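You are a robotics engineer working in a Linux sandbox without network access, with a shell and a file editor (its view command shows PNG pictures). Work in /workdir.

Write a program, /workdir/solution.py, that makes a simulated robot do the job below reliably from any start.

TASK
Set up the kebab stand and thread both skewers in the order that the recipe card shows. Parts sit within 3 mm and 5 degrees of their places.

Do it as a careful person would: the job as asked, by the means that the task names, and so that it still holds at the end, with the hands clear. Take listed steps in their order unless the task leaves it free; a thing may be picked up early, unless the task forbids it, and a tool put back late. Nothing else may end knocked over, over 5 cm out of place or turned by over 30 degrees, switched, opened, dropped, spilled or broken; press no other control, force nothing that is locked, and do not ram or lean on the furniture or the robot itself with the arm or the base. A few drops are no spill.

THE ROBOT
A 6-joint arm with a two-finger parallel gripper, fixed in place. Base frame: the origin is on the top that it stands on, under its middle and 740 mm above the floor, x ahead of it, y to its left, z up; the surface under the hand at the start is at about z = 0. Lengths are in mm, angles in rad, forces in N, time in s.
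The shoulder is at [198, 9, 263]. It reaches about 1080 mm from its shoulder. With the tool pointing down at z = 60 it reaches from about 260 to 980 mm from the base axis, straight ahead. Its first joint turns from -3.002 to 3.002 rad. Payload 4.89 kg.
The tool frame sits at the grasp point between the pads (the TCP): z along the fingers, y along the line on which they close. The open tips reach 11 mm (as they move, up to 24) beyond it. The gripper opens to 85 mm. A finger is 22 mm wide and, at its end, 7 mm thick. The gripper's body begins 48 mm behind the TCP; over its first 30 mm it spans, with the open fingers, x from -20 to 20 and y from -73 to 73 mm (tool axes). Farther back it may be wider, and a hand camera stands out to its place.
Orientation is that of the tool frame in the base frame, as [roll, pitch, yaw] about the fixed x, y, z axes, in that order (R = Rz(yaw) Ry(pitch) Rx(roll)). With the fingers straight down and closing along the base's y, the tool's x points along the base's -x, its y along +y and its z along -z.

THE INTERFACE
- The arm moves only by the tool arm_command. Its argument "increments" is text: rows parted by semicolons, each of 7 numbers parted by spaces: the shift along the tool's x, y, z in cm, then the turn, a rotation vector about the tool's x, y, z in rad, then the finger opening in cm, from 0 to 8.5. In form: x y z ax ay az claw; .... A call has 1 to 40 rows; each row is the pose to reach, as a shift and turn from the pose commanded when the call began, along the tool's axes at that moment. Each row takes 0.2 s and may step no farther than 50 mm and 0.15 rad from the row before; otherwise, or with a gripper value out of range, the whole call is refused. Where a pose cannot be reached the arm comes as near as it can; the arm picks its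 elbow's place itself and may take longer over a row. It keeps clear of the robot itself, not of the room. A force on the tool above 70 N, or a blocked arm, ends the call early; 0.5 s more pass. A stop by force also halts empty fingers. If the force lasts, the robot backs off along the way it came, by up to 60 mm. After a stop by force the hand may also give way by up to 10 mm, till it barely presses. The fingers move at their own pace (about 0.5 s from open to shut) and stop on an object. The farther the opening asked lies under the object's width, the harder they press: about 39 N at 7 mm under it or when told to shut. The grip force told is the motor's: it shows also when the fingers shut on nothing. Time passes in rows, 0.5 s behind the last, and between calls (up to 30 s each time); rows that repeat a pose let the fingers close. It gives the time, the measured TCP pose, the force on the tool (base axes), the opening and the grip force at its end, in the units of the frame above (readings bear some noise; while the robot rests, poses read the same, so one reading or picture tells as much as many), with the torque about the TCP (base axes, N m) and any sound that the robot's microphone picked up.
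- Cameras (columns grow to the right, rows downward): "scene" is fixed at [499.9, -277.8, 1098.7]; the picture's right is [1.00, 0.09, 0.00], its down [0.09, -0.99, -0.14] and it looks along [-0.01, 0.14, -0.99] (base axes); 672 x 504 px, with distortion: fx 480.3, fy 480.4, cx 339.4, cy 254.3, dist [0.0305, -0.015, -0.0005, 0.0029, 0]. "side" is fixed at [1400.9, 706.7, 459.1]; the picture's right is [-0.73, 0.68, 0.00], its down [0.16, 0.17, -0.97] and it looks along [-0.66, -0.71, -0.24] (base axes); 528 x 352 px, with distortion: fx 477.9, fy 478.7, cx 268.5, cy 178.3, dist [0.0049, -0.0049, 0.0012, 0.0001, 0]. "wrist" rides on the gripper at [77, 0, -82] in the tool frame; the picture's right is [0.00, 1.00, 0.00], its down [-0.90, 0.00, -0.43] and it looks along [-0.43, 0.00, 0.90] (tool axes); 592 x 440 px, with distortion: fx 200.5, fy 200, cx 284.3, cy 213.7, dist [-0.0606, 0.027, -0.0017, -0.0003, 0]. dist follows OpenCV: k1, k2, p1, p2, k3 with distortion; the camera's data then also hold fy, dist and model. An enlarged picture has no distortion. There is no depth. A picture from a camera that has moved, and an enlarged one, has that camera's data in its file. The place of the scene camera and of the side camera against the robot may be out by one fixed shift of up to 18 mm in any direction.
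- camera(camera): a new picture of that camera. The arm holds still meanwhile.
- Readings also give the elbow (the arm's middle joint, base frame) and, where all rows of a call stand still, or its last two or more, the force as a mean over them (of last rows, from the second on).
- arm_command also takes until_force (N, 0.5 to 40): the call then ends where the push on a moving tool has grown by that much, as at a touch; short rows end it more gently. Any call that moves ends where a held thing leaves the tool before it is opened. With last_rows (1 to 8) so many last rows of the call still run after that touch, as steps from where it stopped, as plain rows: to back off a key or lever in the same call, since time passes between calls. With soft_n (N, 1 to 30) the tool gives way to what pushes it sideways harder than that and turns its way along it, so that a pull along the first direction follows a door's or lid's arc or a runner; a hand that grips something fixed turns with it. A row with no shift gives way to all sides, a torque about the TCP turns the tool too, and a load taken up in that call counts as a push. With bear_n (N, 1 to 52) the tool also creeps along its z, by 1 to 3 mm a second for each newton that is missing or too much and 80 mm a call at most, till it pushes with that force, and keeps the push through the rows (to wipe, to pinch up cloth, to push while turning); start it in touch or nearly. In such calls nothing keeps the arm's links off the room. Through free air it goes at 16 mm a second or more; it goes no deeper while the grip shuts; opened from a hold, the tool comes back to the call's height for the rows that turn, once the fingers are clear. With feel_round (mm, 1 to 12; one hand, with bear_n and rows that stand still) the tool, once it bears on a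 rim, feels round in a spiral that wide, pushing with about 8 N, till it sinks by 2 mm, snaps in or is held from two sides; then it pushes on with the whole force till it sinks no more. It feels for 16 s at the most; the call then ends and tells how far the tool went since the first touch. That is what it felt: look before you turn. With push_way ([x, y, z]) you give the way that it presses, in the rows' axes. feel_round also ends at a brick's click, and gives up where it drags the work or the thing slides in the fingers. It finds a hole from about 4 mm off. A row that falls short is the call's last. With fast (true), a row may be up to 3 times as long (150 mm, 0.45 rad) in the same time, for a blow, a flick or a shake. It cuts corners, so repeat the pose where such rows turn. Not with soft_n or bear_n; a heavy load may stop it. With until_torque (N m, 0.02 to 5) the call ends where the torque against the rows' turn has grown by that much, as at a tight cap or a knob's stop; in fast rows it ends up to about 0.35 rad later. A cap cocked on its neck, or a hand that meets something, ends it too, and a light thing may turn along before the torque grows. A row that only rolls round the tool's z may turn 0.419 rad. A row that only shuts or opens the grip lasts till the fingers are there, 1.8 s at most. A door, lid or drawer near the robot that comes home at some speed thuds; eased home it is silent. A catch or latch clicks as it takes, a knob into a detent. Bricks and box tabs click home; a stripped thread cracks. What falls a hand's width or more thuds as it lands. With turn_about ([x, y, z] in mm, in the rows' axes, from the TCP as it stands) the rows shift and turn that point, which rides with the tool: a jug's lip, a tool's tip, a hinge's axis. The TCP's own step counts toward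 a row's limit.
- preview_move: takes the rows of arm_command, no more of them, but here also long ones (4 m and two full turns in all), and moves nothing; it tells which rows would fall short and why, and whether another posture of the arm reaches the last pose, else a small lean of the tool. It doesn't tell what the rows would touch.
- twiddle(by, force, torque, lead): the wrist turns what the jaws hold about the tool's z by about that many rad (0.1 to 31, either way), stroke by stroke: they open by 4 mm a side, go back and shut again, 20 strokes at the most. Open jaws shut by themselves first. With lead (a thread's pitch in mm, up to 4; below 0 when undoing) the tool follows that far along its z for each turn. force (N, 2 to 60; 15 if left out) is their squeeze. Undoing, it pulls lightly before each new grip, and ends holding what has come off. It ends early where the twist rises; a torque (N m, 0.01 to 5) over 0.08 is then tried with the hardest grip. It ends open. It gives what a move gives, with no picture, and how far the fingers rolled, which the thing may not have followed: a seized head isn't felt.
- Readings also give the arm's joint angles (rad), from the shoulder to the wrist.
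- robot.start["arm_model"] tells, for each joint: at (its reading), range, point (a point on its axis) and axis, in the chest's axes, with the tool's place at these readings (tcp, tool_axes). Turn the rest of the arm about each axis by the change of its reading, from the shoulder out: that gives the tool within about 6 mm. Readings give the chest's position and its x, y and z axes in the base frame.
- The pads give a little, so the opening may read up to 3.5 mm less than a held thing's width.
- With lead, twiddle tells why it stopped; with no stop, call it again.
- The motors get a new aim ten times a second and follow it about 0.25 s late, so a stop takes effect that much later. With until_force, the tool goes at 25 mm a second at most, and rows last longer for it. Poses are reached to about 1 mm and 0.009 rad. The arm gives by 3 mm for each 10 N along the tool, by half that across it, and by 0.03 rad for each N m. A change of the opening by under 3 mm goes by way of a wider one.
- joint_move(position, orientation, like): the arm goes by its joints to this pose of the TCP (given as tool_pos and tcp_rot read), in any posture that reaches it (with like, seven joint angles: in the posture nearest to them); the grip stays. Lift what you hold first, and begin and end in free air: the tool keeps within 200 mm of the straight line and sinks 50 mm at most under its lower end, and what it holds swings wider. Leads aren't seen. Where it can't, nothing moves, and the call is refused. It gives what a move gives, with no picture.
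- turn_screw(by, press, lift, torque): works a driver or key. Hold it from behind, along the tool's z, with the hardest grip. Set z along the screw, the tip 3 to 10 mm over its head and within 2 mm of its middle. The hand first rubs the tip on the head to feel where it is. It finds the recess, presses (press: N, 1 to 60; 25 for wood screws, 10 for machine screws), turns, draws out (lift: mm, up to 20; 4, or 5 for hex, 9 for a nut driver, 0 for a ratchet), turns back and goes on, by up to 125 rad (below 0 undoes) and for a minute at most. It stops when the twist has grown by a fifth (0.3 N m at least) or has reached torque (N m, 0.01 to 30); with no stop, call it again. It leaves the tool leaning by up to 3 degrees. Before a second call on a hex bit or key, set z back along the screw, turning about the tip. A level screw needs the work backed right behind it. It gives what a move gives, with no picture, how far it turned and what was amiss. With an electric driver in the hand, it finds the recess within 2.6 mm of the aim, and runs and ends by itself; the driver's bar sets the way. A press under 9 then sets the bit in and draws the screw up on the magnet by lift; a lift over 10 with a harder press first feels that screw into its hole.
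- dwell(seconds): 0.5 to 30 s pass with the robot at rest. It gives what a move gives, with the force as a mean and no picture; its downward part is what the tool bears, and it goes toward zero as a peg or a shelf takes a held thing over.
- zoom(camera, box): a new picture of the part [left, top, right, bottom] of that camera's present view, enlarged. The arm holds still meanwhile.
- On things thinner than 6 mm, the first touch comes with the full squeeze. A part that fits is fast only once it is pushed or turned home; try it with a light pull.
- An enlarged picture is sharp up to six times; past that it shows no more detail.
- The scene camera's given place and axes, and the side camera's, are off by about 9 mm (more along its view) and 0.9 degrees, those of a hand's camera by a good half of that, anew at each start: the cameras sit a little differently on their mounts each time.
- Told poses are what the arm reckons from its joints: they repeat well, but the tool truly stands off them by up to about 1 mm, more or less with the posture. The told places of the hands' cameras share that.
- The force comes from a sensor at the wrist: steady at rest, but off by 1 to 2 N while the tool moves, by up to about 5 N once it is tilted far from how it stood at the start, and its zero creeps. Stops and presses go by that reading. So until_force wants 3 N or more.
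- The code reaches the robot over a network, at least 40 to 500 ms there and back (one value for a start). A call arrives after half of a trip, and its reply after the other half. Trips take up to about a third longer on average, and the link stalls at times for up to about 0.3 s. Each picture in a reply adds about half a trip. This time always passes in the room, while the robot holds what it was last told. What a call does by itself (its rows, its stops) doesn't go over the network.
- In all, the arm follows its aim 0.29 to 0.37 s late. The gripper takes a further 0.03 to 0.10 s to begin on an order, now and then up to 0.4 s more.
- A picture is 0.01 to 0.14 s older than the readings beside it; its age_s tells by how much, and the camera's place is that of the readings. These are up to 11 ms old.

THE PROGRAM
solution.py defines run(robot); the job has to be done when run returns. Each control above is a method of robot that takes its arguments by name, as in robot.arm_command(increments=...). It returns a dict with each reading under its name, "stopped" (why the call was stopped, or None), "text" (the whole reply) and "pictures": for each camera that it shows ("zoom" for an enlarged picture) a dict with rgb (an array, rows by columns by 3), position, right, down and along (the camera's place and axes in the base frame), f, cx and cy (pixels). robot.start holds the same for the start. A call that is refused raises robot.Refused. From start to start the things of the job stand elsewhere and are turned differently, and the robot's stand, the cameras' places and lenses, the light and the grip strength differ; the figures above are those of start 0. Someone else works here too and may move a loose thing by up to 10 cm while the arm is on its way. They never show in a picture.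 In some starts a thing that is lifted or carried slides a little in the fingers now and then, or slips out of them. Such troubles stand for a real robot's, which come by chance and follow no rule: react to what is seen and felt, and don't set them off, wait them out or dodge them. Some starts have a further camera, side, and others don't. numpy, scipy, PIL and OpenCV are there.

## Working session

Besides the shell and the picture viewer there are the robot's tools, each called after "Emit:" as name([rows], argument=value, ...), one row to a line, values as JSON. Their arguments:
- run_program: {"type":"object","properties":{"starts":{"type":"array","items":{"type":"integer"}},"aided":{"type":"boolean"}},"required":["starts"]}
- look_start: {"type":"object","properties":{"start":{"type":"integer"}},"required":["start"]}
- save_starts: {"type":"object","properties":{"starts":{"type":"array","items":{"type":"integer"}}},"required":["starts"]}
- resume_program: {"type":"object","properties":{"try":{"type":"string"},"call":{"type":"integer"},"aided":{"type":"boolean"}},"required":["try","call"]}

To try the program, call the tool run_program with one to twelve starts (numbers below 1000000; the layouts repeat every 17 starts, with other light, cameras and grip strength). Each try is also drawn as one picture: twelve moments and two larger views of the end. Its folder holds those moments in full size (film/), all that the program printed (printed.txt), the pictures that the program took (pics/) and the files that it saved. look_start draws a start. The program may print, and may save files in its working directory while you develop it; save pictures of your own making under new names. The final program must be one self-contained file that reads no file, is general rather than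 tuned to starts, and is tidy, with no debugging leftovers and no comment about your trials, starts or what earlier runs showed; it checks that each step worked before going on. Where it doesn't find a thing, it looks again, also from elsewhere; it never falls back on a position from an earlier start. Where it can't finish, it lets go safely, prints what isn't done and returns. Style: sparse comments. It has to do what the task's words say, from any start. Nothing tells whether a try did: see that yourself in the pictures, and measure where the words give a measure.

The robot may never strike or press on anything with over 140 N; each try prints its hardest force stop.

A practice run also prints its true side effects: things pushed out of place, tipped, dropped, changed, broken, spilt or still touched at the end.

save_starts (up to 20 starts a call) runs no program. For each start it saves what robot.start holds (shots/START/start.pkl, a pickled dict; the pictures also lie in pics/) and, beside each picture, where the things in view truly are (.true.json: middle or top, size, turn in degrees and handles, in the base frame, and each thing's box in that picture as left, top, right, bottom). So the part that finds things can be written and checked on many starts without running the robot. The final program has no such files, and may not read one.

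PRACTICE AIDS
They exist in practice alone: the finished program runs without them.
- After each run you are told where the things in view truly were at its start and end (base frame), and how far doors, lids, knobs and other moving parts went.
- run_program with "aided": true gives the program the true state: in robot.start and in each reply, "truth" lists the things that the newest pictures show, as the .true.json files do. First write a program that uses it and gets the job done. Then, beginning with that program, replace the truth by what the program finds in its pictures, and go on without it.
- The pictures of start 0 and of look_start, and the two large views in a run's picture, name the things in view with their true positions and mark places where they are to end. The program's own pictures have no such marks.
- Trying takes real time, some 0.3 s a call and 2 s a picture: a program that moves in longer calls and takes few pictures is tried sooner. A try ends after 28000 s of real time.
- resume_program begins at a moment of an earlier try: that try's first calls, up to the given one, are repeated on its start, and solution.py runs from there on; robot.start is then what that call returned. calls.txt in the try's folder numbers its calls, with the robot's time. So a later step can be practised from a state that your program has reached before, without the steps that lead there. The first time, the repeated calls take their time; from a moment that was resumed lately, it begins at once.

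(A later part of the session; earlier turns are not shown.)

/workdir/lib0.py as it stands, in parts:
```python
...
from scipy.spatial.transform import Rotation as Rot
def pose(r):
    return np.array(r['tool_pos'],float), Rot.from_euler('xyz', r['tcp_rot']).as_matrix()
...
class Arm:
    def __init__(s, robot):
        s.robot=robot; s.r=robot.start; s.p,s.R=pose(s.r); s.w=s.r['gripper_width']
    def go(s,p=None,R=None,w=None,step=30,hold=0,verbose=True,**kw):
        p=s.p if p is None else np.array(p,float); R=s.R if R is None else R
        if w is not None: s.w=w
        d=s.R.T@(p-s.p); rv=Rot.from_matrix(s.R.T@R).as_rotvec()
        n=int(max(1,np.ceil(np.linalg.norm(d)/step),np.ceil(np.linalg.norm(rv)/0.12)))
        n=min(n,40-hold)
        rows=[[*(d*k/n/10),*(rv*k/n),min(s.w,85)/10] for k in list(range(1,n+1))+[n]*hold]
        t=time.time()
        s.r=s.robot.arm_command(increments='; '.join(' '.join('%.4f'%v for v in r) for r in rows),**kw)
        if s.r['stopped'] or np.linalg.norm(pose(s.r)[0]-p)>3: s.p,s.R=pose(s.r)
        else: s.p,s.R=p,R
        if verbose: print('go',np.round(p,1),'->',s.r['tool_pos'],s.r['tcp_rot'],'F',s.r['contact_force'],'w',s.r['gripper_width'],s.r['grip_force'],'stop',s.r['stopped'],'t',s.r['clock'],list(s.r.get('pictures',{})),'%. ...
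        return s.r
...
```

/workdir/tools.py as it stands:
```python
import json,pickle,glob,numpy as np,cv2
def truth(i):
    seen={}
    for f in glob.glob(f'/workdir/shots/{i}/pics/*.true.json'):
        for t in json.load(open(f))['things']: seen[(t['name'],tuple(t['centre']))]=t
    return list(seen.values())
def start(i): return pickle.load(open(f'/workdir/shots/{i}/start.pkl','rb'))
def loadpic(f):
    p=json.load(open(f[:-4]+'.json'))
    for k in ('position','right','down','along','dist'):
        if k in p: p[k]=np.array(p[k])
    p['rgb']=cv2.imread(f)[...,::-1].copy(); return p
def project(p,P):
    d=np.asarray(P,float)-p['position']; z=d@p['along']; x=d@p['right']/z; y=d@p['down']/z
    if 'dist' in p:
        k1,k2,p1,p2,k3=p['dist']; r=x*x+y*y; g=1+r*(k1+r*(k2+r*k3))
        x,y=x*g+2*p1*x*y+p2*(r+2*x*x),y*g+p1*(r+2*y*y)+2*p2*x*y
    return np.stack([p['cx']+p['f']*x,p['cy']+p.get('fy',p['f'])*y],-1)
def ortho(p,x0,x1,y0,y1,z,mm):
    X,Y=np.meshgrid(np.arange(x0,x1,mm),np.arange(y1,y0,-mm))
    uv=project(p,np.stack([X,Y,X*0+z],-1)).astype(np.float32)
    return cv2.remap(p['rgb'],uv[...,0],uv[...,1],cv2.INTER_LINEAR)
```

View /workdir/tmp/a.png

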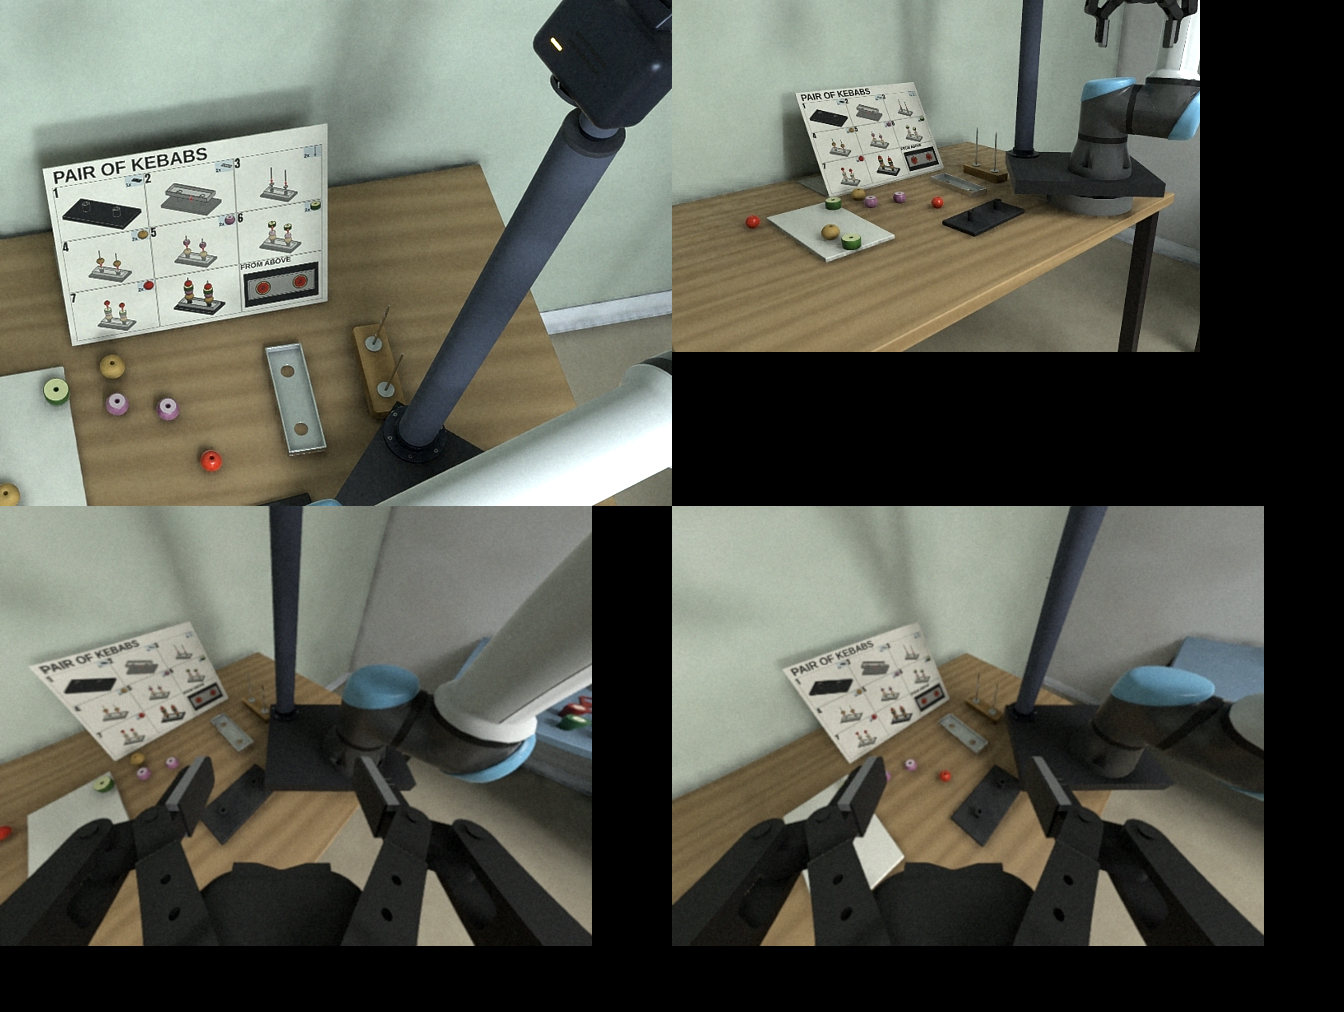

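```bash
cd /workdir
python3 - <<'EOF'
from tools import *
# triangulate mast base from wrist views
a=loadpic('runs/008_start10/pics/'+sorted(f for f in __import__('os').listdir('runs/008_start10/pics') if f.endswith('wrist.png'))[1])
b=loadpic('runs/008_start10/pics/'+sorted(f for f in __import__('os').listdir('runs/008_start10/pics') if f.endswith('wrist.png'))[2])
from scipy.optimize import least_squares
r=least_squares(lambda v:np.r_[project(a,[v[0],v[1],v[2]])-[284,714-506],project(b,[v[0],v[1],v[2]])-[1021-672,714-506],project(a,[v[0],v[1],v[3]])-[286,0],project(b,[v[0],v[1],v[4]])-[1088-672,0]],[-90,-170,110,600,600])
print(r.x,r.fun)
EOF
```

```text
[ -89.13429094 -171.15257681   83.24480335  529.1692956   527.82020766] [ 1.07028793e+00 -1.47031226e-01 -6.75325448e-02  1.28126708e-01
 -5.24394530e-01 -9.37787877e-04  3.26999703e-02  1.14335626e-02]
```

```bash
cd /workdir; mkdir -p src; cat > src/a_geom.py <<'EOF'
"""Sets up the kebab stand and threads both skewers in the order of the recipe card.

Lengths are in mm. A pose is a 4 x 4 matrix in the base frame.
"""
import itertools

import cv2
import numpy as np
from scipy import ndimage
from scipy.spatial.transform import Rotation

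UP = np.array([0.0, 0.0, 1.0])
DEG = np.pi / 180


class Trouble(Exception):
    """A step did not work."""


# ---------------------------------------------------------------- geometry

def unit(v):
    return v / np.maximum(np.linalg.norm(v, axis=-1, keepdims=True), 1e-9)


def shift(x=0.0, y=0.0, z=0.0):
    pose = np.eye(4)
    pose[:3, 3] = x, y, z
    return pose


def turn(x=0.0, y=0.0, z=0.0):
    pose = np.eye(4)
    pose[:3, :3] = Rotation.from_rotvec([x, y, z]).as_matrix()
    return pose


def nudge(step):
    return shift(*step[:3]) @ turn(*step[3:])


def step_between(a, b):
    """The shift and the rotation vector from pose a to pose b, in a's axes."""
    d = np.linalg.inv(a) @ b
    return np.r_[d[:3, 3], Rotation.from_matrix(d[:3, :3]).as_rotvec()]


def apart(a, b):
    step = step_between(a, b)
    return np.linalg.norm(step[:3]), np.linalg.norm(step[3:])


def line(a, b, mm=8.0, rad=0.05):
    step = step_between(a, b)
    count = int(max(np.linalg.norm(step[:3]) / mm, np.linalg.norm(step[3:]) / rad)) + 1
    return np.array([a @ nudge(step * k / count) for k in range(1, count + 1)])


def apply(pose, points):
    return np.asarray(points, float) @ np.swapaxes(pose[..., :3, :3], -1, -2) + pose[..., None, :3, 3]


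def along_axis(centre, axis):
    """A pose whose z is the axis and whose y is level."""
    axis = unit(np.asarray(axis, float))
    y = unit(np.cross(UP, axis)) if abs(axis[2]) < 0.99999 else np.array([0.0, 1.0, 0.0])
    pose = shift(*centre)
    pose[:3, :3] = np.column_stack([np.cross(y, axis), y, axis])
    return pose


def lean(pose):
    return np.arccos(np.clip(pose[2, 2], -1, 1))


def ring(radius, z, count=40, x=0.0, y=0.0):
    a = np.arange(count) * 2 * np.pi / count
    return np.column_stack([x + radius * np.cos(a), y + radius * np.sin(a), np.full(count, float(z))])


def grid(xs, ys, zs):
    return np.array(list(itertools.product(xs, ys, zs)), float)


class Solid:
    """A box with rounded edges; with two sides of no length it is a rod."""

    def __init__(self, pose, half, radius=0.0):
        self.inverse, self.half, self.radius = np.linalg.inv(pose), np.array(half, float), radius
        self.pose = pose

    def distance(self, points):
        over = np.abs(points @ self.inverse[:3, :3].T + self.inverse[:3, 3]) - self.half
        outside = np.maximum(over, 0)
        return np.sqrt(np.einsum('...i,...i', outside, outside)) + np.minimum(over.max(-1), 0) - self.radius


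def rod_distance(points, a, b):
    d = b - a
    t = np.clip(((points - a) * d).sum(-1) / (d * d).sum(-1), 0, 1)
    return np.linalg.norm(points - a - t[..., None] * d, axis=-1)


# ---------------------------------------------------------------- the robot's shape

DOWN = turn(np.pi)
PLATE = Solid(shift(6, -42, 83), (136, 170, 17))
MAST = [Solid(shift(-89, -171, 430), (0, 0, 330), 28), Solid(shift(-89, -171, 850), (0, 0, 40), 85)]
COLUMN = [Solid(shift(60, 0, 200), (0, 0, 75), 76), Solid(shift(0, 0, -40), (0, 0, 60), 115)]


def finger_reach(width):
    """How far the fingertips reach beyond the TCP at this opening."""
    return np.sqrt(57.15 ** 2 - (width / 2 - 5.1) ** 2) - 32.7


def hand_balls(width):
    """The hand as balls (x, y, z, radius) in the tool frame."""
    tip, gap = finger_reach(width), width / 2
    finger = [(x, gap + y, tip, 0) for x in (-11, 0, 11) for y in (0, 7)]
    finger += [(x, gap + 4.5, tip - z, 4.5) for x in (-6.5, 0, 6.5) for z in (6, 13)]
    finger += [(x, gap + 7, tip - z, 7) for x in (-4.5, 4.5) for z in (21, 32)]
    finger += [(0, gap + 17, tip - 50, 17), (0, gap / 2 + 35, tip - 75, 21), (0, 52, tip - 100, 22), (0, 20, -70, 22)]
    finger = np.array(finger, float)
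    body = [(0, 0, -69, 21), (0, 0, -105, 42), (0, 0, -140, 44), (-45, 0, -83, 24), (-45, 0, -103, 24),
            (82, 0, -90, 25), (55, 0, -106, 13)]
    return np.vstack([finger, finger * [1, -1, 1, 1], body])


class Kinematics:
    """The arm in its elbow-up posture, solved in closed form."""

    def __init__(self, start):
        model = start['arm_model']
        real = [i for i, axis in enumerate(model['axis']) if any(axis)]
        point, axis, limit = (np.array(model[key], float)[real] for key in ('point', 'axis', 'range'))
        self.shoulder = np.array(start['chest position']) + point[0]
        self.upper, self.fore = (np.linalg.norm(np.cross(point[i + 1] - point[i], axis[1])) for i in (1, 2))
        self.offset = (point[4] - point[0]) @ axis[1]
        self.wrist = (point[4] - point[5]) @ axis[4]
        self.hand = (np.array(model['tcp']) - point[4]) @ axis[5]
        self.low = np.maximum(limit[:, 0] + 0.04, [-9, -1.0, 0.25, -9, 0.3, -9])
        self.high = np.minimum(limit[:, 1] - 0.04, [9, 9, 2.72, 9, np.pi - 0.3, 9])

    @staticmethod
    def _plane(swing):
        out = np.column_stack([np.cos(swing), np.sin(swing), 0 * swing])
        return out, np.cross(UP, out)

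    def joints(self, poses):
        """Joint angles for each pose; not numbers where it is out of reach."""
        poses = np.reshape(poses, (-1, 4, 4))
        x, z = poses[:, :3, 0], poses[:, :3, 2]
        centre = poses[:, :3, 3] - self.hand * z - self.shoulder
        with np.errstate(invalid='ignore'):
            swing = np.arctan2(centre[:, 1], centre[:, 0]) - np.arcsin(self.offset / np.hypot(*centre[:, :2].T))
            swing = (swing + np.pi) % (2 * np.pi) - np.pi
            out, side = self._plane(swing)
            link = unit(np.cross(z, side))
            end = centre - self.wrist * link
            far, high = (end * out).sum(1), end[:, 2]
            bend = np.arccos((far ** 2 + high ** 2 - self.upper ** 2 - self.fore ** 2) / (2 * self.upper * self.fore))
            lift = np.arctan2(far, high) - np.arctan2(self.fore * np.sin(bend), self.upper + self.fore * np.cos(bend))
            return np.column_stack([swing, lift, bend, lift + bend - np.arctan2(-link[:, 2], (link * out).sum(1)),
                                    np.arccos((z * side).sum(1)),
                                    np.arctan2(-(x * np.cross(z, link)).sum(1), -(x * link).sum(1))])

    def forward(self, q):
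        """The tool's poses, and the elbow, the forearm's end and the axes out, side and link."""
        out, side = self._plane(q[:, 0])
        sin, cos = (lambda a: np.sin(a)[:, None]), (lambda a: np.cos(a)[:, None])
        elbow = self.shoulder + self.upper * (sin(q[:, 1]) * out + cos(q[:, 1]) * UP)
        end = elbow + self.fore * (sin(q[:, 1] + q[:, 2]) * out + cos(q[:, 1] + q[:, 2]) * UP)
        pitch = q[:, 1] + q[:, 2] - q[:, 3]
        link = cos(pitch) * out - sin(pitch) * UP
        z = np.cross(side, link) * sin(q[:, 4]) + side * cos(q[:, 4])
        x = -link * cos(q[:, 5]) - np.cross(z, link) * sin(q[:, 5])
        poses = np.tile(np.eye(4), (len(q), 1, 1))
        poses[:, :3] = np.stack([x, np.cross(z, x), z, end + self.offset * side + self.wrist * link + self.hand * z], -1)
        return poses, (elbow, end, out, side, link)

    def arm_balls(self, q):
        """The tool's poses, and balls that cover the links; the wrist's come last."""
        poses, (elbow, end, _, side, link) = self.forward(q)
        corner = end + self.offset * side
        balls = [(self.shoulder + t * (elbow - self.shoulder) + 138 * side, 56) for t in (0.25, 0.4, 0.55, 0.7, 0.85)]
        balls += [(elbow + t * side, 66) for t in (-5, 50, 105, 155)]
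        balls += [(elbow + t * (end - elbow) + 7 * side, 44) for t in np.linspace(0.15, 0.9, 9)]
        balls += [(end + t * side, 48) for t in (-25, 20, 75)]
        balls += [(corner + t * link, 48) for t in (-25, 30, self.wrist)]
        balls += [(corner + self.wrist * link + t * poses[:, :3, 2], 46) for t in (-25, 35, 70)]
        return poses, np.stack([c for c, _ in balls], 1), np.array([r for _, r in balls], float)

    def self_gap(self, q, arm, hand):
        """The least distance between parts of the robot; arm and hand are (centres, radii)."""
        _, (elbow, end, out, side, link) = self.forward(q)
        centres, radii = np.concatenate([arm[0], hand[0]], 1), np.r_[arm[1], hand[1]]
        gaps = [solid.distance(centres) - radii for solid in MAST + [PLATE]]
        centres, radii = centres[:, len(arm[1]) - 9:], radii[len(arm[1]) - 9:]
        gaps += [solid.distance(centres) - radii for solid in COLUMN]
        elbow, end, side = elbow[:, None], end[:, None], side[:, None]
        gaps.append(rod_distance(centres, self.shoulder - 5 * side, self.shoulder + 160 * side) - radii - 80)
        gaps.append(rod_distance(centres, self.shoulder + 138 * side, elbow + 138 * side) - radii - 58)
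        gaps.append(rod_distance(hand[0], elbow + 7 * side, end + 7 * side) - hand[1] - 45)
        gap = np.min([g.min(1) for g in gaps], 0)
        ahead = ((end[:, 0] + self.wrist * link - self.shoulder) * out).sum(1)
        inside = np.all((q > self.low) & (q < self.high), 1) & (ahead > 60)
        return np.where(inside, gap, -100.0)
EOF
cat lib0.py src/a_geom.py | sed 's/^def pose(r)/def pose0(r)/; s/=pose(s.r)/=pose0(s.r)/g; s/norm(pose(s.r)/norm(pose0(s.r)/' > solution.py; cat >> solution.py <<'EOF'
import re
def run(robot):
    a=Arm(robot); k=Kinematics(robot.start)
    a.go([500,-100,430])
    T0=np.eye(4); T0[:3,:3]=a.R; T0[:3,3]=a.p
    q0=k.joints(T0)[0]; hb=hand_balls(85)
    def gap(q):
        P,c,r=k.arm_balls(q); return k.self_gap(q,(c,r),(apply(P,hb[:,:3]),hb[:,3]))
    rng=np.random.default_rng(1); out=[]; t0=time.time()
    seg=lambda a_,b_,n: a_+(b_-a_)*np.linspace(0,1,n+1)[1:,None]
    def rq(lo,hi): return rng.uniform(lo,hi)
    while time.time()-t0<520:
        mode=rng.integers(5)
        if mode==0: pre=[]; q=np.array([rq(-2.2,-1.5),rq(-.4,.8),rq(.3,2.6),0,rq(.5,2.6),rq(-2.9,2.9)])
        elif mode==1:
            up=np.array([-1.2,-.05,.3,1.8,1.57,0]); up2=up.copy(); up2[0]=rq(-2.9,-2.5); pre=[up,up2]
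            q=np.array([up2[0],rq(-.2,.5),rq(.3,2.4),0,rq(.5,2.6),rq(-2.9,2.9)])
        elif mode==2: pre=[]; q=np.array([rq(-.2,2.4),rq(-.7,.3),rq(1.5,2.6),0,rq(.5,2.6),rq(-2.9,2.9)])
        elif mode==3: pre=[]; q=np.array([rq(-2,1.5),rq(-.5,.6),rq(2.3,2.71),0,rq(.5,2.6),rq(-2.9,2.9)])
        else:
            up=np.array([-1.2,-.05,.3,1.8,1.57,0]); pre=[up]; q=np.array([rq(-2.9,-1.6),rq(-.3,.3),rq(.3,1),0,rq(.5,2.6),rq(-2.9,2.9)])
        q[3]=q[1]+q[2]-rq(-1.1,1.1)
        qs=[q0[None]]
        for v in pre: qs.append(seg(qs[-1][-1],v,7))
        qs.append(seg(qs[-1][-1],q,40-7*len(pre))); qs=np.vstack(qs[1:])
        g=gap(qs)
        if g.min()==-100 or g.min()>15 or k.forward(qs)[0][:,2,3].min()<10: continue
        rows=[np.r_[step_between(T0,P)*[.1,.1,.1,1,1,1],8.5] for P in k.forward(qs)[0]]
        try: out.append((qs,robot.preview_move(increments='; '.join(' '.join('%.4f'%v for v in r) for r in rows))['text']))
        except robot.Refused as e: print(e)
    pickle.dump(out,open('prev.pkl','wb')); print(len(out))
EOF
```

```text
(no output)
```

Emit:
run_program(starts=[10], aided=true)

```text
start 10: the program ran to its end; ended at 146 s after 508 calls; force stops 0; side effects: none; picture: runs/009_start10/film.png
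truly, at the start (base frame, mm): iron kebab stand middle [147.0, -284.0, 18.0], turned 140.0 degrees; drip trough middle [-82.0, -353.0, 9.0], turned 43.0 degrees; steel skewer middle [-164.0, -242.0, 77.0], turned 133.0 degrees; baby potato middle [34.0, -616.0, 14.0], turned 125.0 degrees; shallot chunk middle [82.0, -573.0, 12.0], turned -68.0 degrees; zucchini round middle [121.0, -660.0, 20.0], turned 70.0 degrees; cherry tomato middle [231.0, -818.0, 14.0], turned -101.0 degrees; steel skewer middle [-223.0, -296.0, 77.0], turned 133.0 degrees; baby potato middle [299.0, -619.0, 24.0], turned -32.0 degrees; shallot chunk middle [45.0, -504.0, 12.0], turned 92.0 degrees; zucchini round middle [334.0, -566.0, 20.0], turned 51.0 degrees; cherry tomato middle [79.0, -403.0, 14.0], turned 52.0 degrees
truly, at the end (base frame, mm): iron kebab stand middle [147.0, -284.0, 18.0], turned 140.0 degrees; drip trough middle [-82.0, -353.0, 9.0], turned 43.0 degrees; steel skewer middle [-164.0, -242.0, 77.0], turned 133.0 degrees; baby potato middle [34.0, -616.0, 14.0], turned 125.0 degrees; shallot chunk middle [82.0, -573.0, 12.0], turned -68.0 degrees; zucchini round middle [121.0, -660.0, 20.0], turned 70.0 degrees; cherry tomato middle [231.0, -818.0, 14.0], turned -101.0 degrees; steel skewer middle [-223.0, -296.0, 77.0], turned 133.0 degrees; baby potato middle [299.0, -619.0, 24.0], turned -32.0 degrees; shallot chunk middle [45.0, -504.0, 12.0], turned 92.0 degrees; zucchini round middle [334.0, -566.0, 20.0], turned 51.0 degrees; cherry tomato middle [79.0, -403.0, 14.0], turned 52.0 degrees
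go [ 500. -100.  430.] -> [499.3, -99.8, 430.0] [3.141, 0.004, 3.141] F [-0.1, -0.1, -0.3] w 85.2 0.1 stop None t 3.2 [] 1.6s
507
```

```bash
cd /workdir; cat > chkself.py <<'EOF'
import pickle,re,numpy as np,collections,glob,sys
exec(open('src/a_geom.py').read())
from tools import start
k=Kinematics(start(10)); hb=hand_balls(85)
def gap(q):
    P,c,r=k.arm_balls(q); return k.self_gap(q,(c,r),(apply(P,hb[:,:3]),hb[:,3]))
free=[];bnd=[];why=collections.Counter()
for f in ('runs/007_start1/prev.pkl','runs/009_start10/prev.pkl'):
  for qs,t in pickle.load(open(f,'rb')):
    m=re.search(r'\(row (\d+): ([^;]*);',t)
    if not m: free+=list(qs); continue
    n=int(m.group(1))-1; why[m.group(2)]+=1
    free+=list(qs[:n])
    if 'meet' in m.group(2) and n>0: bnd.append((qs[n-1],qs[n]))
print(why)
gf=gap(np.array(free)); gf=gf[gf>-100]
print('free',len(gf),[(t,int((gf<t).sum())) for t in (-40,-30,-20,-10,0,10)])
res=[]
for a,b in bnd:
    g=gap(a+(b-a)*np.linspace(0,1,6)[:,None]).min(); res.append(g)
res=np.array(res); print('blocked',len(res),[(t,int((res>t).sum())) for t in (-20,-10,0,10,20,40)])
for (a,b),g in zip(bnd,res):
    if g>0:
        P,c,r=k.arm_balls(b[None]); C=np.vstack([c[0],apply(P,hb[:,:3])[0]]); R=np.r_[r,hb[:,3]]
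        d=np.hypot(C[:,0]+89,C[:,1]+171)-R; d[C[:,2]-R>1050]=999; i=d.argmin()
        print(b.round(2),round(g),'nearest to mast axis: ball',i,C[i].round(),R[i],round(d[i]))
EOF
python3 chkself.py | head -70
```

```text
Counter({"the arm would meet the robot's body": 450, 'joint 6 at its end (1 is at the shoulder)': 107, 'joint 1 at its end (1 is at the shoulder)': 48, 'joint 3 at its end (1 is at the shoulder)': 22, 'joint 1, 3 at its end (1 is at the shoulder)': 5, "the arm can't take that pose from this posture": 2})
free 24471 [(-40, 406), (-30, 607), (-20, 907), (-10, 1229), (0, 1727), (10, 2442)]
blocked 450 [(-20, 254), (-10, 180), (0, 88), (10, 31), (20, 6), (40, 1)]
[-1.96 -0.1   1.97  1.87  1.57  1.17] 8 nearest to mast axis: ball 15 [ -19. -209.  605.] 44.0 36
[-1.89  0.18  2.42  2.15  1.93 -1.53] 15 nearest to mast axis: ball 18 [ -52. -256.  344.] 48.0 44
[ 0.52 -0.03  2.71  2.51  2.58  1.13] 16 nearest to mast axis: ball 5 [ 53. -10. 688.] 66.0 149
[-1.99 -0.1   1.97  1.87  1.57  0.65] 2 nearest to mast axis: ball 15 [ -24. -207.  605.] 44.0 30
[-2.   -0.1   1.97  1.87  1.57  0.76] 0 nearest to mast axis: ball 15 [ -26. -206.  605.] 44.0 28
[ 0.46 -0.71  2.63  1.75  1.51 -1.74] 2 nearest to mast axis: ball 5 [-186. -128.  586.] 66.0 40
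[-1.97 -0.1   1.97  1.87  1.57 -0.91] 7 nearest to mast axis: ball 15 [ -20. -208.  605.] 44.0 35
[-1.96 -0.1   1.97  1.87  1.57  0.67] 8 nearest to mast axis: ball 15 [ -19. -209.  605.] 44.0 36
[-1.99 -0.1   1.97  1.87  1.57 -1.8 ] 1 nearest to mast axis: ball 15 [ -25. -206.  605.] 44.0 29
[-1.97 -0.1   1.97  1.87  1.57 -1.35] 7 nearest to mast axis: ball 15 [ -20. -208.  605.] 44.0 35
[ 1.01 -0.29  2.64  1.99  1.47  0.07] 8 nearest to mast axis: ball 6 [-47. -78. 670.] 66.0 36
[ 0.95 -0.29  2.22  1.65  1.87  2.45] 15 nearest to mast axis: ball 5 [  -5. -101.  671.] 66.0 43
[-1.89  0.35  2.5   3.08  1.63  1.13] 4 nearest to mast axis: ball 18 [ -46. -239.  286.] 48.0 32
[-1.97 -0.1   1.97  1.87  1.57 -1.82] 5 nearest to mast axis: ball 15 [ -21. -208.  605.] 44.0 33
[-1.86  0.25  2.53  2.77  1.57  0.97] 3 nearest to mast axis: ball 18 [ -34. -227.  309.] 48.0 31
[-2.   -0.1   1.97  1.87  1.57 -0.3 ] 0 nearest to mast axis: ball 15 [ -26. -206.  605.] 44.0 28
[-1.91  0.14  2.37  2.13  1.61 -2.34] 19 nearest to mast axis: ball 14 [  -0. -193.  489.] 44.0 47
[ 0.96 -0.29  2.16  1.88  1.85 -0.06] 13 nearest to mast axis: ball 6 [-50. -71. 671.] 66.0 41
[-1.94  0.24  2.38  2.41  1.95 -0.18] 12 nearest to mast axis: ball 14 [ -14. -209.  466.] 44.0 40
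[-1.98 -0.1   1.97  1.87  1.57  0.86] 3 nearest to mast axis: ball 15 [ -23. -207.  605.] 44.0 31
[ 0.94 -0.32  2.1   1.81  1.63 -1.04] 3 nearest to mast axis: ball 5 [ -13. -110.  667.] 66.0 31
[ 1.01 -0.31  2.15  1.84  1.57  2.85] 2 nearest to mast axis: ball 6 [-51. -83. 668.] 66.0 30
[-1.99 -0.1   1.97  1.87  1.57 -1.04] 2 nearest to mast axis: ball 15 [ -24. -207.  605.] 44.0 30
[-1.9  -0.16  2.09  1.93  1.57 -1.06] 21 nearest to mast axis: ball 15 [   4. -186.  585.] 44.0 50
[ 1.13 -0.29  2.34  1.63  1.63  0.37] 3 nearest to mast axis: ball 6 [-38. -89. 670.] 66.0 31
[-1.99 -0.1   1.97  1.87  1.57 -0.35] 1 nearest to mast axis: ball 15 [ -25. -206.  605.] 44.0 29
[0.63 0.98 2.69 4.5  2.08 0.29] 19 nearest to mast axis: ball 0 [ 50. 163. 323.] 56.0 306
[-1.99 -0.1   1.97  1.87  1.57 -0.45] 1 nearest to mast axis: ball 15 [ -25. -206.  605.] 44.0 29
[-1.89  0.06  2.36  2.32  1.63 -1.13] 22 nearest to mast axis: ball 15 [  -1. -203.  478.] 44.0 50
[ 0.78 -0.31  1.64  1.69  1.01 -1.16] 4 nearest to mast axis: ball 5 [-28. -94. 668.] 66.0 32
[ 0.87 -0.3   2.54  2.25  0.93 -1.46] 7 nearest to mast axis: ball 5 [ -17. -100.  669.] 66.0 35
[-1.67 -0.2   1.34  1.38  1.43  0.7 ] 2 nearest to mast axis: ball 18 [   7. -265.  845.] 48.0 87
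[ 1.02 -0.28  2.23  1.47  1.21  0.56] 13 nearest to mast axis: ball 6 [-44. -73. 672.] 66.0 41
[-1.47 -0.13  0.82  1.11  1.94  1.59] 41 nearest to mast axis: ball 18 [  54. -201.  985.] 48.0 98
[-1.66 -0.16  1.17  1.47  1.72  1.27] 4 nearest to mast axis: ball 18 [  12. -264.  889.] 48.0 89
[ 0.89 -0.29  1.66  0.7   1.59  1.23] 13 nearest to mast axis: ball 5 [-11. -97. 671.] 66.0 41
[-1.77 -0.1   0.7   1.11  1.44  1.49] 15 nearest to mast axis: ball 18 [ 1.00e+00 -1.69e+02  1.01e+03] 48.0 42
[-1.17  0.32  2.55  2.12  2.28 -1.97] 5 nearest to mast axis: ball 5 [ 108. -127.  666.] 66.0 136
[-1.81 -0.04  0.63  0.81  1.1  -1.03] 2 nearest to mast axis: ball 18 [ -12. -191. 1013.] 48.0 32
[-1.61  0.14  0.48  1.62  1.86  1.42] 20 nearest to mast axis: ball 13 [  60. -177.  852.] 44.0 105
[ 0.9  -0.29  2.27  2.66  2.07 -0.93] 12 nearest to mast axis: ball 5 [-12. -99. 670.] 66.0 40
[-1.96  0.29  1.75  2.23  2.47  0.45] 9 nearest to mast axis: ball 10 [ -11. -193.  629.] 44.0 37
[-1.93 -0.13  2.    1.74  2.47 -1.51] 14 nearest to mast axis: ball 15 [  -8. -202.  601.] 44.0 42
[-1.83 -0.08  0.68  0.72  1.64  1.34] 6 nearest to mast axis: ball 18 [ -12. -178. 1010.] 48.0 29
[ 0.93 -0.29  1.59  1.22  1.16 -0.98] 14 nearest to mast axis: ball 5 [  -8. -100.  671.] 66.0 42
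[-2.16 -0.18  0.57  0.79  1.72  1.01] 3 nearest to mast axis: ball 70 [ -18. -248.  952.] 24.0 81
[ 0.85 -0.31  1.92  1.96  1.87  1.01] 5 nearest to mast axis: ball 5 [ -21. -100.  668.] 66.0 33
[ 0.89 -0.29  2.33  2.75  1.79  0.83] 11 nearest to mast axis: ball 5 [-13. -99. 670.] 66.0 39
[-1.81 -0.17  0.82 -0.14  1.66 -2.09] 3 nearest to mast axis: ball 18 [  -4. -154.  994.] 48.0 39
[ 0.95 -0.29  2.19  2.25  1.75 -1.54] 15 nearest to mast axis: ball 6 [-50. -69. 671.] 66.0 43
[-1.66  0.01  0.56  1.68  1.48  1.6 ] 17 nearest to mast axis: ball 18 [  15. -216. 1017.] 48.0 65
[-1.6  -0.23  1.33  1.61  1.18 -1.24] 8 nearest to mast axis: ball 18 [  26. -251.  856.] 48.0 93
[-1.62  0.11  0.48  1.36  1.32  1.7 ] 18 nearest to mast axis: ball 18 [  22. -265. 1011.] 48.0 97
[-1.94  0.26  1.17  1.4   1.91 -0.4 ] 14 nearest to mast axis: ball 10 [  -6. -193.  687.] 44.0 42
[-1.86 -0.26  1.96  2.35  2.12  1.01] 24 nearest to mast axis: ball 18 [ -43. -260.  624.] 48.0 52
[-2.7   0.25  1.3   1.07  1.08 -0.14] 11 nearest to mast axis: ball 7 [  11. -140.  675.] 66.0 39
[-1.96  0.29  2.14  3.48  1.25 -1.23] 8 nearest to mast axis: ball 11 [ -13. -195.  571.] 44.0 36
[-1.94 -0.13  0.72  1.21  1.   -0.55] 6 nearest to mast axis: ball 18 [ -23. -146. 1009.] 48.0 22
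[-1.62 -0.17  1.04  1.39  1.81 -1.34] 2 nearest to mast axis: ball 18 [  25. -228.  934.] 48.0 79
[-1.54 -0.24  1.27  1.68  1.04 -1.9 ] 13 nearest to mast axis: ball 18 [  42. -234.  878.] 48.0 98
[-1.86 -0.03  2.45  3.11  1.48 -2.53] 5 nearest to mast axis: ball 18 [ -34. -230.  394.] 48.0 33
[-1.67 -0.15  1.24  0.41  1.18 -1.97] 9 nearest to mast axis: ball 15 [  49. -183.  812.] 44.0 94
[-1.91 -0.06  2.24  1.35  1.07 -1.14] 18 nearest to mast axis: ball 15 [  -2. -195.  526.] 44.0 46
[ 0.75 -0.32  2.17  1.23  1.09 -1.41] 1 nearest to mast axis: ball 5 [-34. -94. 667.] 66.0 29
[-1.56 -0.22  1.19  1.34  1.32  1.34] 6 nearest to mast axis: ball 18 [  37. -229.  901.] 48.0 91
[-1.88 -0.31  1.91  1.02  2.25 -0.37] 8 nearest to mast axis: ball 18 [ -44. -242.  658.] 48.0 36
[-1.8  -0.13  0.77  1.53  1.03  0.64] 5 nearest to mast axis: ball 18 [  -5. -168.  999.] 48.0 36Exception ignored on flushing sys.stdout:
BrokenPipeError: [Errno 32] Broken pipe
```

```bash
cd /workdir; ls; cat src/a_geom.py; ls runs
```

```text
chkself.py
fitself.py
kin.py
lib0.py
mont.py
pics
runs
shots
solution.py
src
start0
tmp
tools.py
"""Sets up the kebab stand and threads both skewers in the order of the recipe card.

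Lengths are in mm. A pose is a 4 x 4 matrix in the base frame.
"""
import itertools

import cv2
import numpy as np
from scipy import ndimage
from scipy.spatial.transform import Rotation

UP = np.array([0.0, 0.0, 1.0])
DEG = np.pi / 180


class Trouble(Exception):
    """A step did not work."""


# ---------------------------------------------------------------- geometry

def unit(v):
    return v / np.maximum(np.linalg.norm(v, axis=-1, keepdims=True), 1e-9)


def shift(x=0.0, y=0.0, z=0.0):
    pose = np.eye(4)
    pose[:3, 3] = x, y, z
    return pose


def turn(x=0.0, y=0.0, z=0.0):
    pose = np.eye(4)
    pose[:3, :3] = Rotation.from_rotvec([x, y, z]).as_matrix()
    return pose


def nudge(step):
    return shift(*step[:3]) @ turn(*step[3:])


def step_between(a, b):
    """The shift and the rotation vector from pose a to pose b, in a's axes."""
    d = np.linalg.inv(a) @ b
    return np.r_[d[:3, 3], Rotation.from_matrix(d[:3, :3]).as_rotvec()]


def apart(a, b):
    step = step_between(a, b)
    return np.linalg.norm(step[:3]), np.linalg.norm(step[3:])


def line(a, b, mm=8.0, rad=0.05):
    step = step_between(a, b)
    count = int(max(np.linalg.norm(step[:3]) / mm, np.linalg.norm(step[3:]) / rad)) + 1
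    return np.array([a @ nudge(step * k / count) for k in range(1, count + 1)])


def apply(pose, points):
    return np.asarray(points, float) @ np.swapaxes(pose[..., :3, :3], -1, -2) + pose[..., None, :3, 3]


def along_axis(centre, axis):
    """A pose whose z is the axis and whose y is level."""
    axis = unit(np.asarray(axis, float))
    y = unit(np.cross(UP, axis)) if abs(axis[2]) < 0.99999 else np.array([0.0, 1.0, 0.0])
    pose = shift(*centre)
    pose[:3, :3] = np.column_stack([np.cross(y, axis), y, axis])
    return pose


def lean(pose):
    return np.arccos(np.clip(pose[2, 2], -1, 1))


def ring(radius, z, count=40, x=0.0, y=0.0):
    a = np.arange(count) * 2 * np.pi / count
    return np.column_stack([x + radius * np.cos(a), y + radius * np.sin(a), np.full(count, float(z))])


def grid(xs, ys, zs):
    return np.array(list(itertools.product(xs, ys, zs)), float)


class Solid:
    """A box with rounded edges; with two sides of no length it is a rod."""

    def __init__(self, pose, half, radius=0.0):
        self.inverse, self.half, self.radius = np.linalg.inv(pose), np.array(half, float), radius
        self.pose = pose

    def distance(self, points):
        over = np.abs(points @ self.inverse[:3, :3].T + self.inverse[:3, 3]) - self.half
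        outside = np.maximum(over, 0)
        return np.sqrt(np.einsum('...i,...i', outside, outside)) + np.minimum(over.max(-1), 0) - self.radius


def rod_distance(points, a, b):
    d = b - a
    t = np.clip(((points - a) * d).sum(-1) / (d * d).sum(-1), 0, 1)
    return np.linalg.norm(points - a - t[..., None] * d, axis=-1)


# ---------------------------------------------------------------- the robot's shape

DOWN = turn(np.pi)
PLATE = Solid(shift(6, -42, 83), (136, 170, 17))
MAST = [Solid(shift(-89, -171, 430), (0, 0, 330), 28), Solid(shift(-89, -171, 850), (0, 0, 40), 85)]
COLUMN = [Solid(shift(60, 0, 200), (0, 0, 75), 76), Solid(shift(0, 0, -40), (0, 0, 60), 115)]


def finger_reach(width):
    """How far the fingertips reach beyond the TCP at this opening."""
    return np.sqrt(57.15 ** 2 - (width / 2 - 5.1) ** 2) - 32.7


def hand_balls(width):
    """The hand as balls (x, y, z, radius) in the tool frame."""
    tip, gap = finger_reach(width), width / 2
    finger = [(x, gap + y, tip, 0) for x in (-11, 0, 11) for y in (0, 7)]
    finger += [(x, gap + 4.5, tip - z, 4.5) for x in (-6.5, 0, 6.5) for z in (6, 13)]
    finger += [(x, gap + 7, tip - z, 7) for x in (-4.5, 4.5) for z in (21, 32)]
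    finger += [(0, gap + 17, tip - 50, 17), (0, gap / 2 + 35, tip - 75, 21), (0, 52, tip - 100, 22), (0, 20, -70, 22)]
    finger = np.array(finger, float)
    body = [(0, 0, -69, 21), (0, 0, -105, 42), (0, 0, -140, 44), (-45, 0, -83, 24), (-45, 0, -103, 24),
            (82, 0, -90, 25), (55, 0, -106, 13)]
    return np.vstack([finger, finger * [1, -1, 1, 1], body])


class Kinematics:
    """The arm in its elbow-up posture, solved in closed form."""

    def __init__(self, start):
        model = start['arm_model']
        real = [i for i, axis in enumerate(model['axis']) if any(axis)]
        point, axis, limit = (np.array(model[key], float)[real] for key in ('point', 'axis', 'range'))
        self.shoulder = np.array(start['chest position']) + point[0]
        self.upper, self.fore = (np.linalg.norm(np.cross(point[i + 1] - point[i], axis[1])) for i in (1, 2))
        self.offset = (point[4] - point[0]) @ axis[1]
        self.wrist = (point[4] - point[5]) @ axis[4]
        self.hand = (np.array(model['tcp']) - point[4]) @ axis[5]
        self.low = np.maximum(limit[:, 0] + 0.04, [-9, -1.0, 0.25, -9, 0.3, -9])
        self.high = np.minimum(limit[:, 1] - 0.04, [9, 9, 2.72, 9, np.pi - 0.3, 9])

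    @staticmethod
    def _plane(swing):
        out = np.column_stack([np.cos(swing), np.sin(swing), 0 * swing])
        return out, np.cross(UP, out)

    def joints(self, poses):
        """Joint angles for each pose; not numbers where it is out of reach."""
        poses = np.reshape(poses, (-1, 4, 4))
        x, z = poses[:, :3, 0], poses[:, :3, 2]
        centre = poses[:, :3, 3] - self.hand * z - self.shoulder
        with np.errstate(invalid='ignore'):
            swing = np.arctan2(centre[:, 1], centre[:, 0]) - np.arcsin(self.offset / np.hypot(*centre[:, :2].T))
            swing = (swing + np.pi) % (2 * np.pi) - np.pi
            out, side = self._plane(swing)
            link = unit(np.cross(z, side))
            end = centre - self.wrist * link
            far, high = (end * out).sum(1), end[:, 2]
            bend = np.arccos((far ** 2 + high ** 2 - self.upper ** 2 - self.fore ** 2) / (2 * self.upper * self.fore))
            lift = np.arctan2(far, high) - np.arctan2(self.fore * np.sin(bend), self.upper + self.fore * np.cos(bend))
            return np.column_stack([swing, lift, bend, lift + bend - np.arctan2(-link[:, 2], (link * out).sum(1)),
                                    np.arccos((z * side).sum(1)),
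                                    np.arctan2(-(x * np.cross(z, link)).sum(1), -(x * link).sum(1))])

    def forward(self, q):
        """The tool's poses, and the elbow, the forearm's end and the axes out, side and link."""
        out, side = self._plane(q[:, 0])
        sin, cos = (lambda a: np.sin(a)[:, None]), (lambda a: np.cos(a)[:, None])
        elbow = self.shoulder + self.upper * (sin(q[:, 1]) * out + cos(q[:, 1]) * UP)
        end = elbow + self.fore * (sin(q[:, 1] + q[:, 2]) * out + cos(q[:, 1] + q[:, 2]) * UP)
        pitch = q[:, 1] + q[:, 2] - q[:, 3]
        link = cos(pitch) * out - sin(pitch) * UP
        z = np.cross(side, link) * sin(q[:, 4]) + side * cos(q[:, 4])
        x = -link * cos(q[:, 5]) - np.cross(z, link) * sin(q[:, 5])
        poses = np.tile(np.eye(4), (len(q), 1, 1))
        poses[:, :3] = np.stack([x, np.cross(z, x), z, end + self.offset * side + self.wrist * link + self.hand * z], -1)
        return poses, (elbow, end, out, side, link)

    def arm_balls(self, q):
        """The tool's poses, and balls that cover the links; the wrist's come last."""
        poses, (elbow, end, _, side, link) = self.forward(q)
        corner = end + self.offset * side
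        balls = [(self.shoulder + t * (elbow - self.shoulder) + 138 * side, 56) for t in (0.25, 0.4, 0.55, 0.7, 0.85)]
        balls += [(elbow + t * side, 66) for t in (-5, 50, 105, 155)]
        balls += [(elbow + t * (end - elbow) + 7 * side, 44) for t in np.linspace(0.15, 0.9, 9)]
        balls += [(end + t * side, 48) for t in (-25, 20, 75)]
        balls += [(corner + t * link, 48) for t in (-25, 30, self.wrist)]
        balls += [(corner + self.wrist * link + t * poses[:, :3, 2], 46) for t in (-25, 35, 70)]
        return poses, np.stack([c for c, _ in balls], 1), np.array([r for _, r in balls], float)

    def self_gap(self, q, arm, hand):
        """The least distance between parts of the robot; arm and hand are (centres, radii)."""
        _, (elbow, end, out, side, link) = self.forward(q)
        centres, radii = np.concatenate([arm[0], hand[0]], 1), np.r_[arm[1], hand[1]]
        gaps = [solid.distance(centres) - radii for solid in MAST + [PLATE]]
        centres, radii = centres[:, len(arm[1]) - 9:], radii[len(arm[1]) - 9:]
        gaps += [solid.distance(centres) - radii for solid in COLUMN]
        elbow, end, side = elbow[:, None], end[:, None], side[:, None]
        gaps.append(rod_distance(centres, self.shoulder - 5 * side, self.shoulder + 160 * side) - radii - 80)
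        gaps.append(rod_distance(centres, self.shoulder + 138 * side, elbow + 138 * side) - radii - 58)
        gaps.append(rod_distance(hand[0], elbow + 7 * side, end + 7 * side) - hand[1] - 45)
        gap = np.min([g.min(1) for g in gaps], 0)
        ahead = ((end[:, 0] + self.wrist * link - self.shoulder) * out).sum(1)
        inside = np.all((q > self.low) & (q < self.high), 1) & (ahead > 60)
        return np.where(inside, gap, -100.0)
002_start3
003_start3
004_start3
005_start1
006_start1
007_start1
008_start10
009_start10
```

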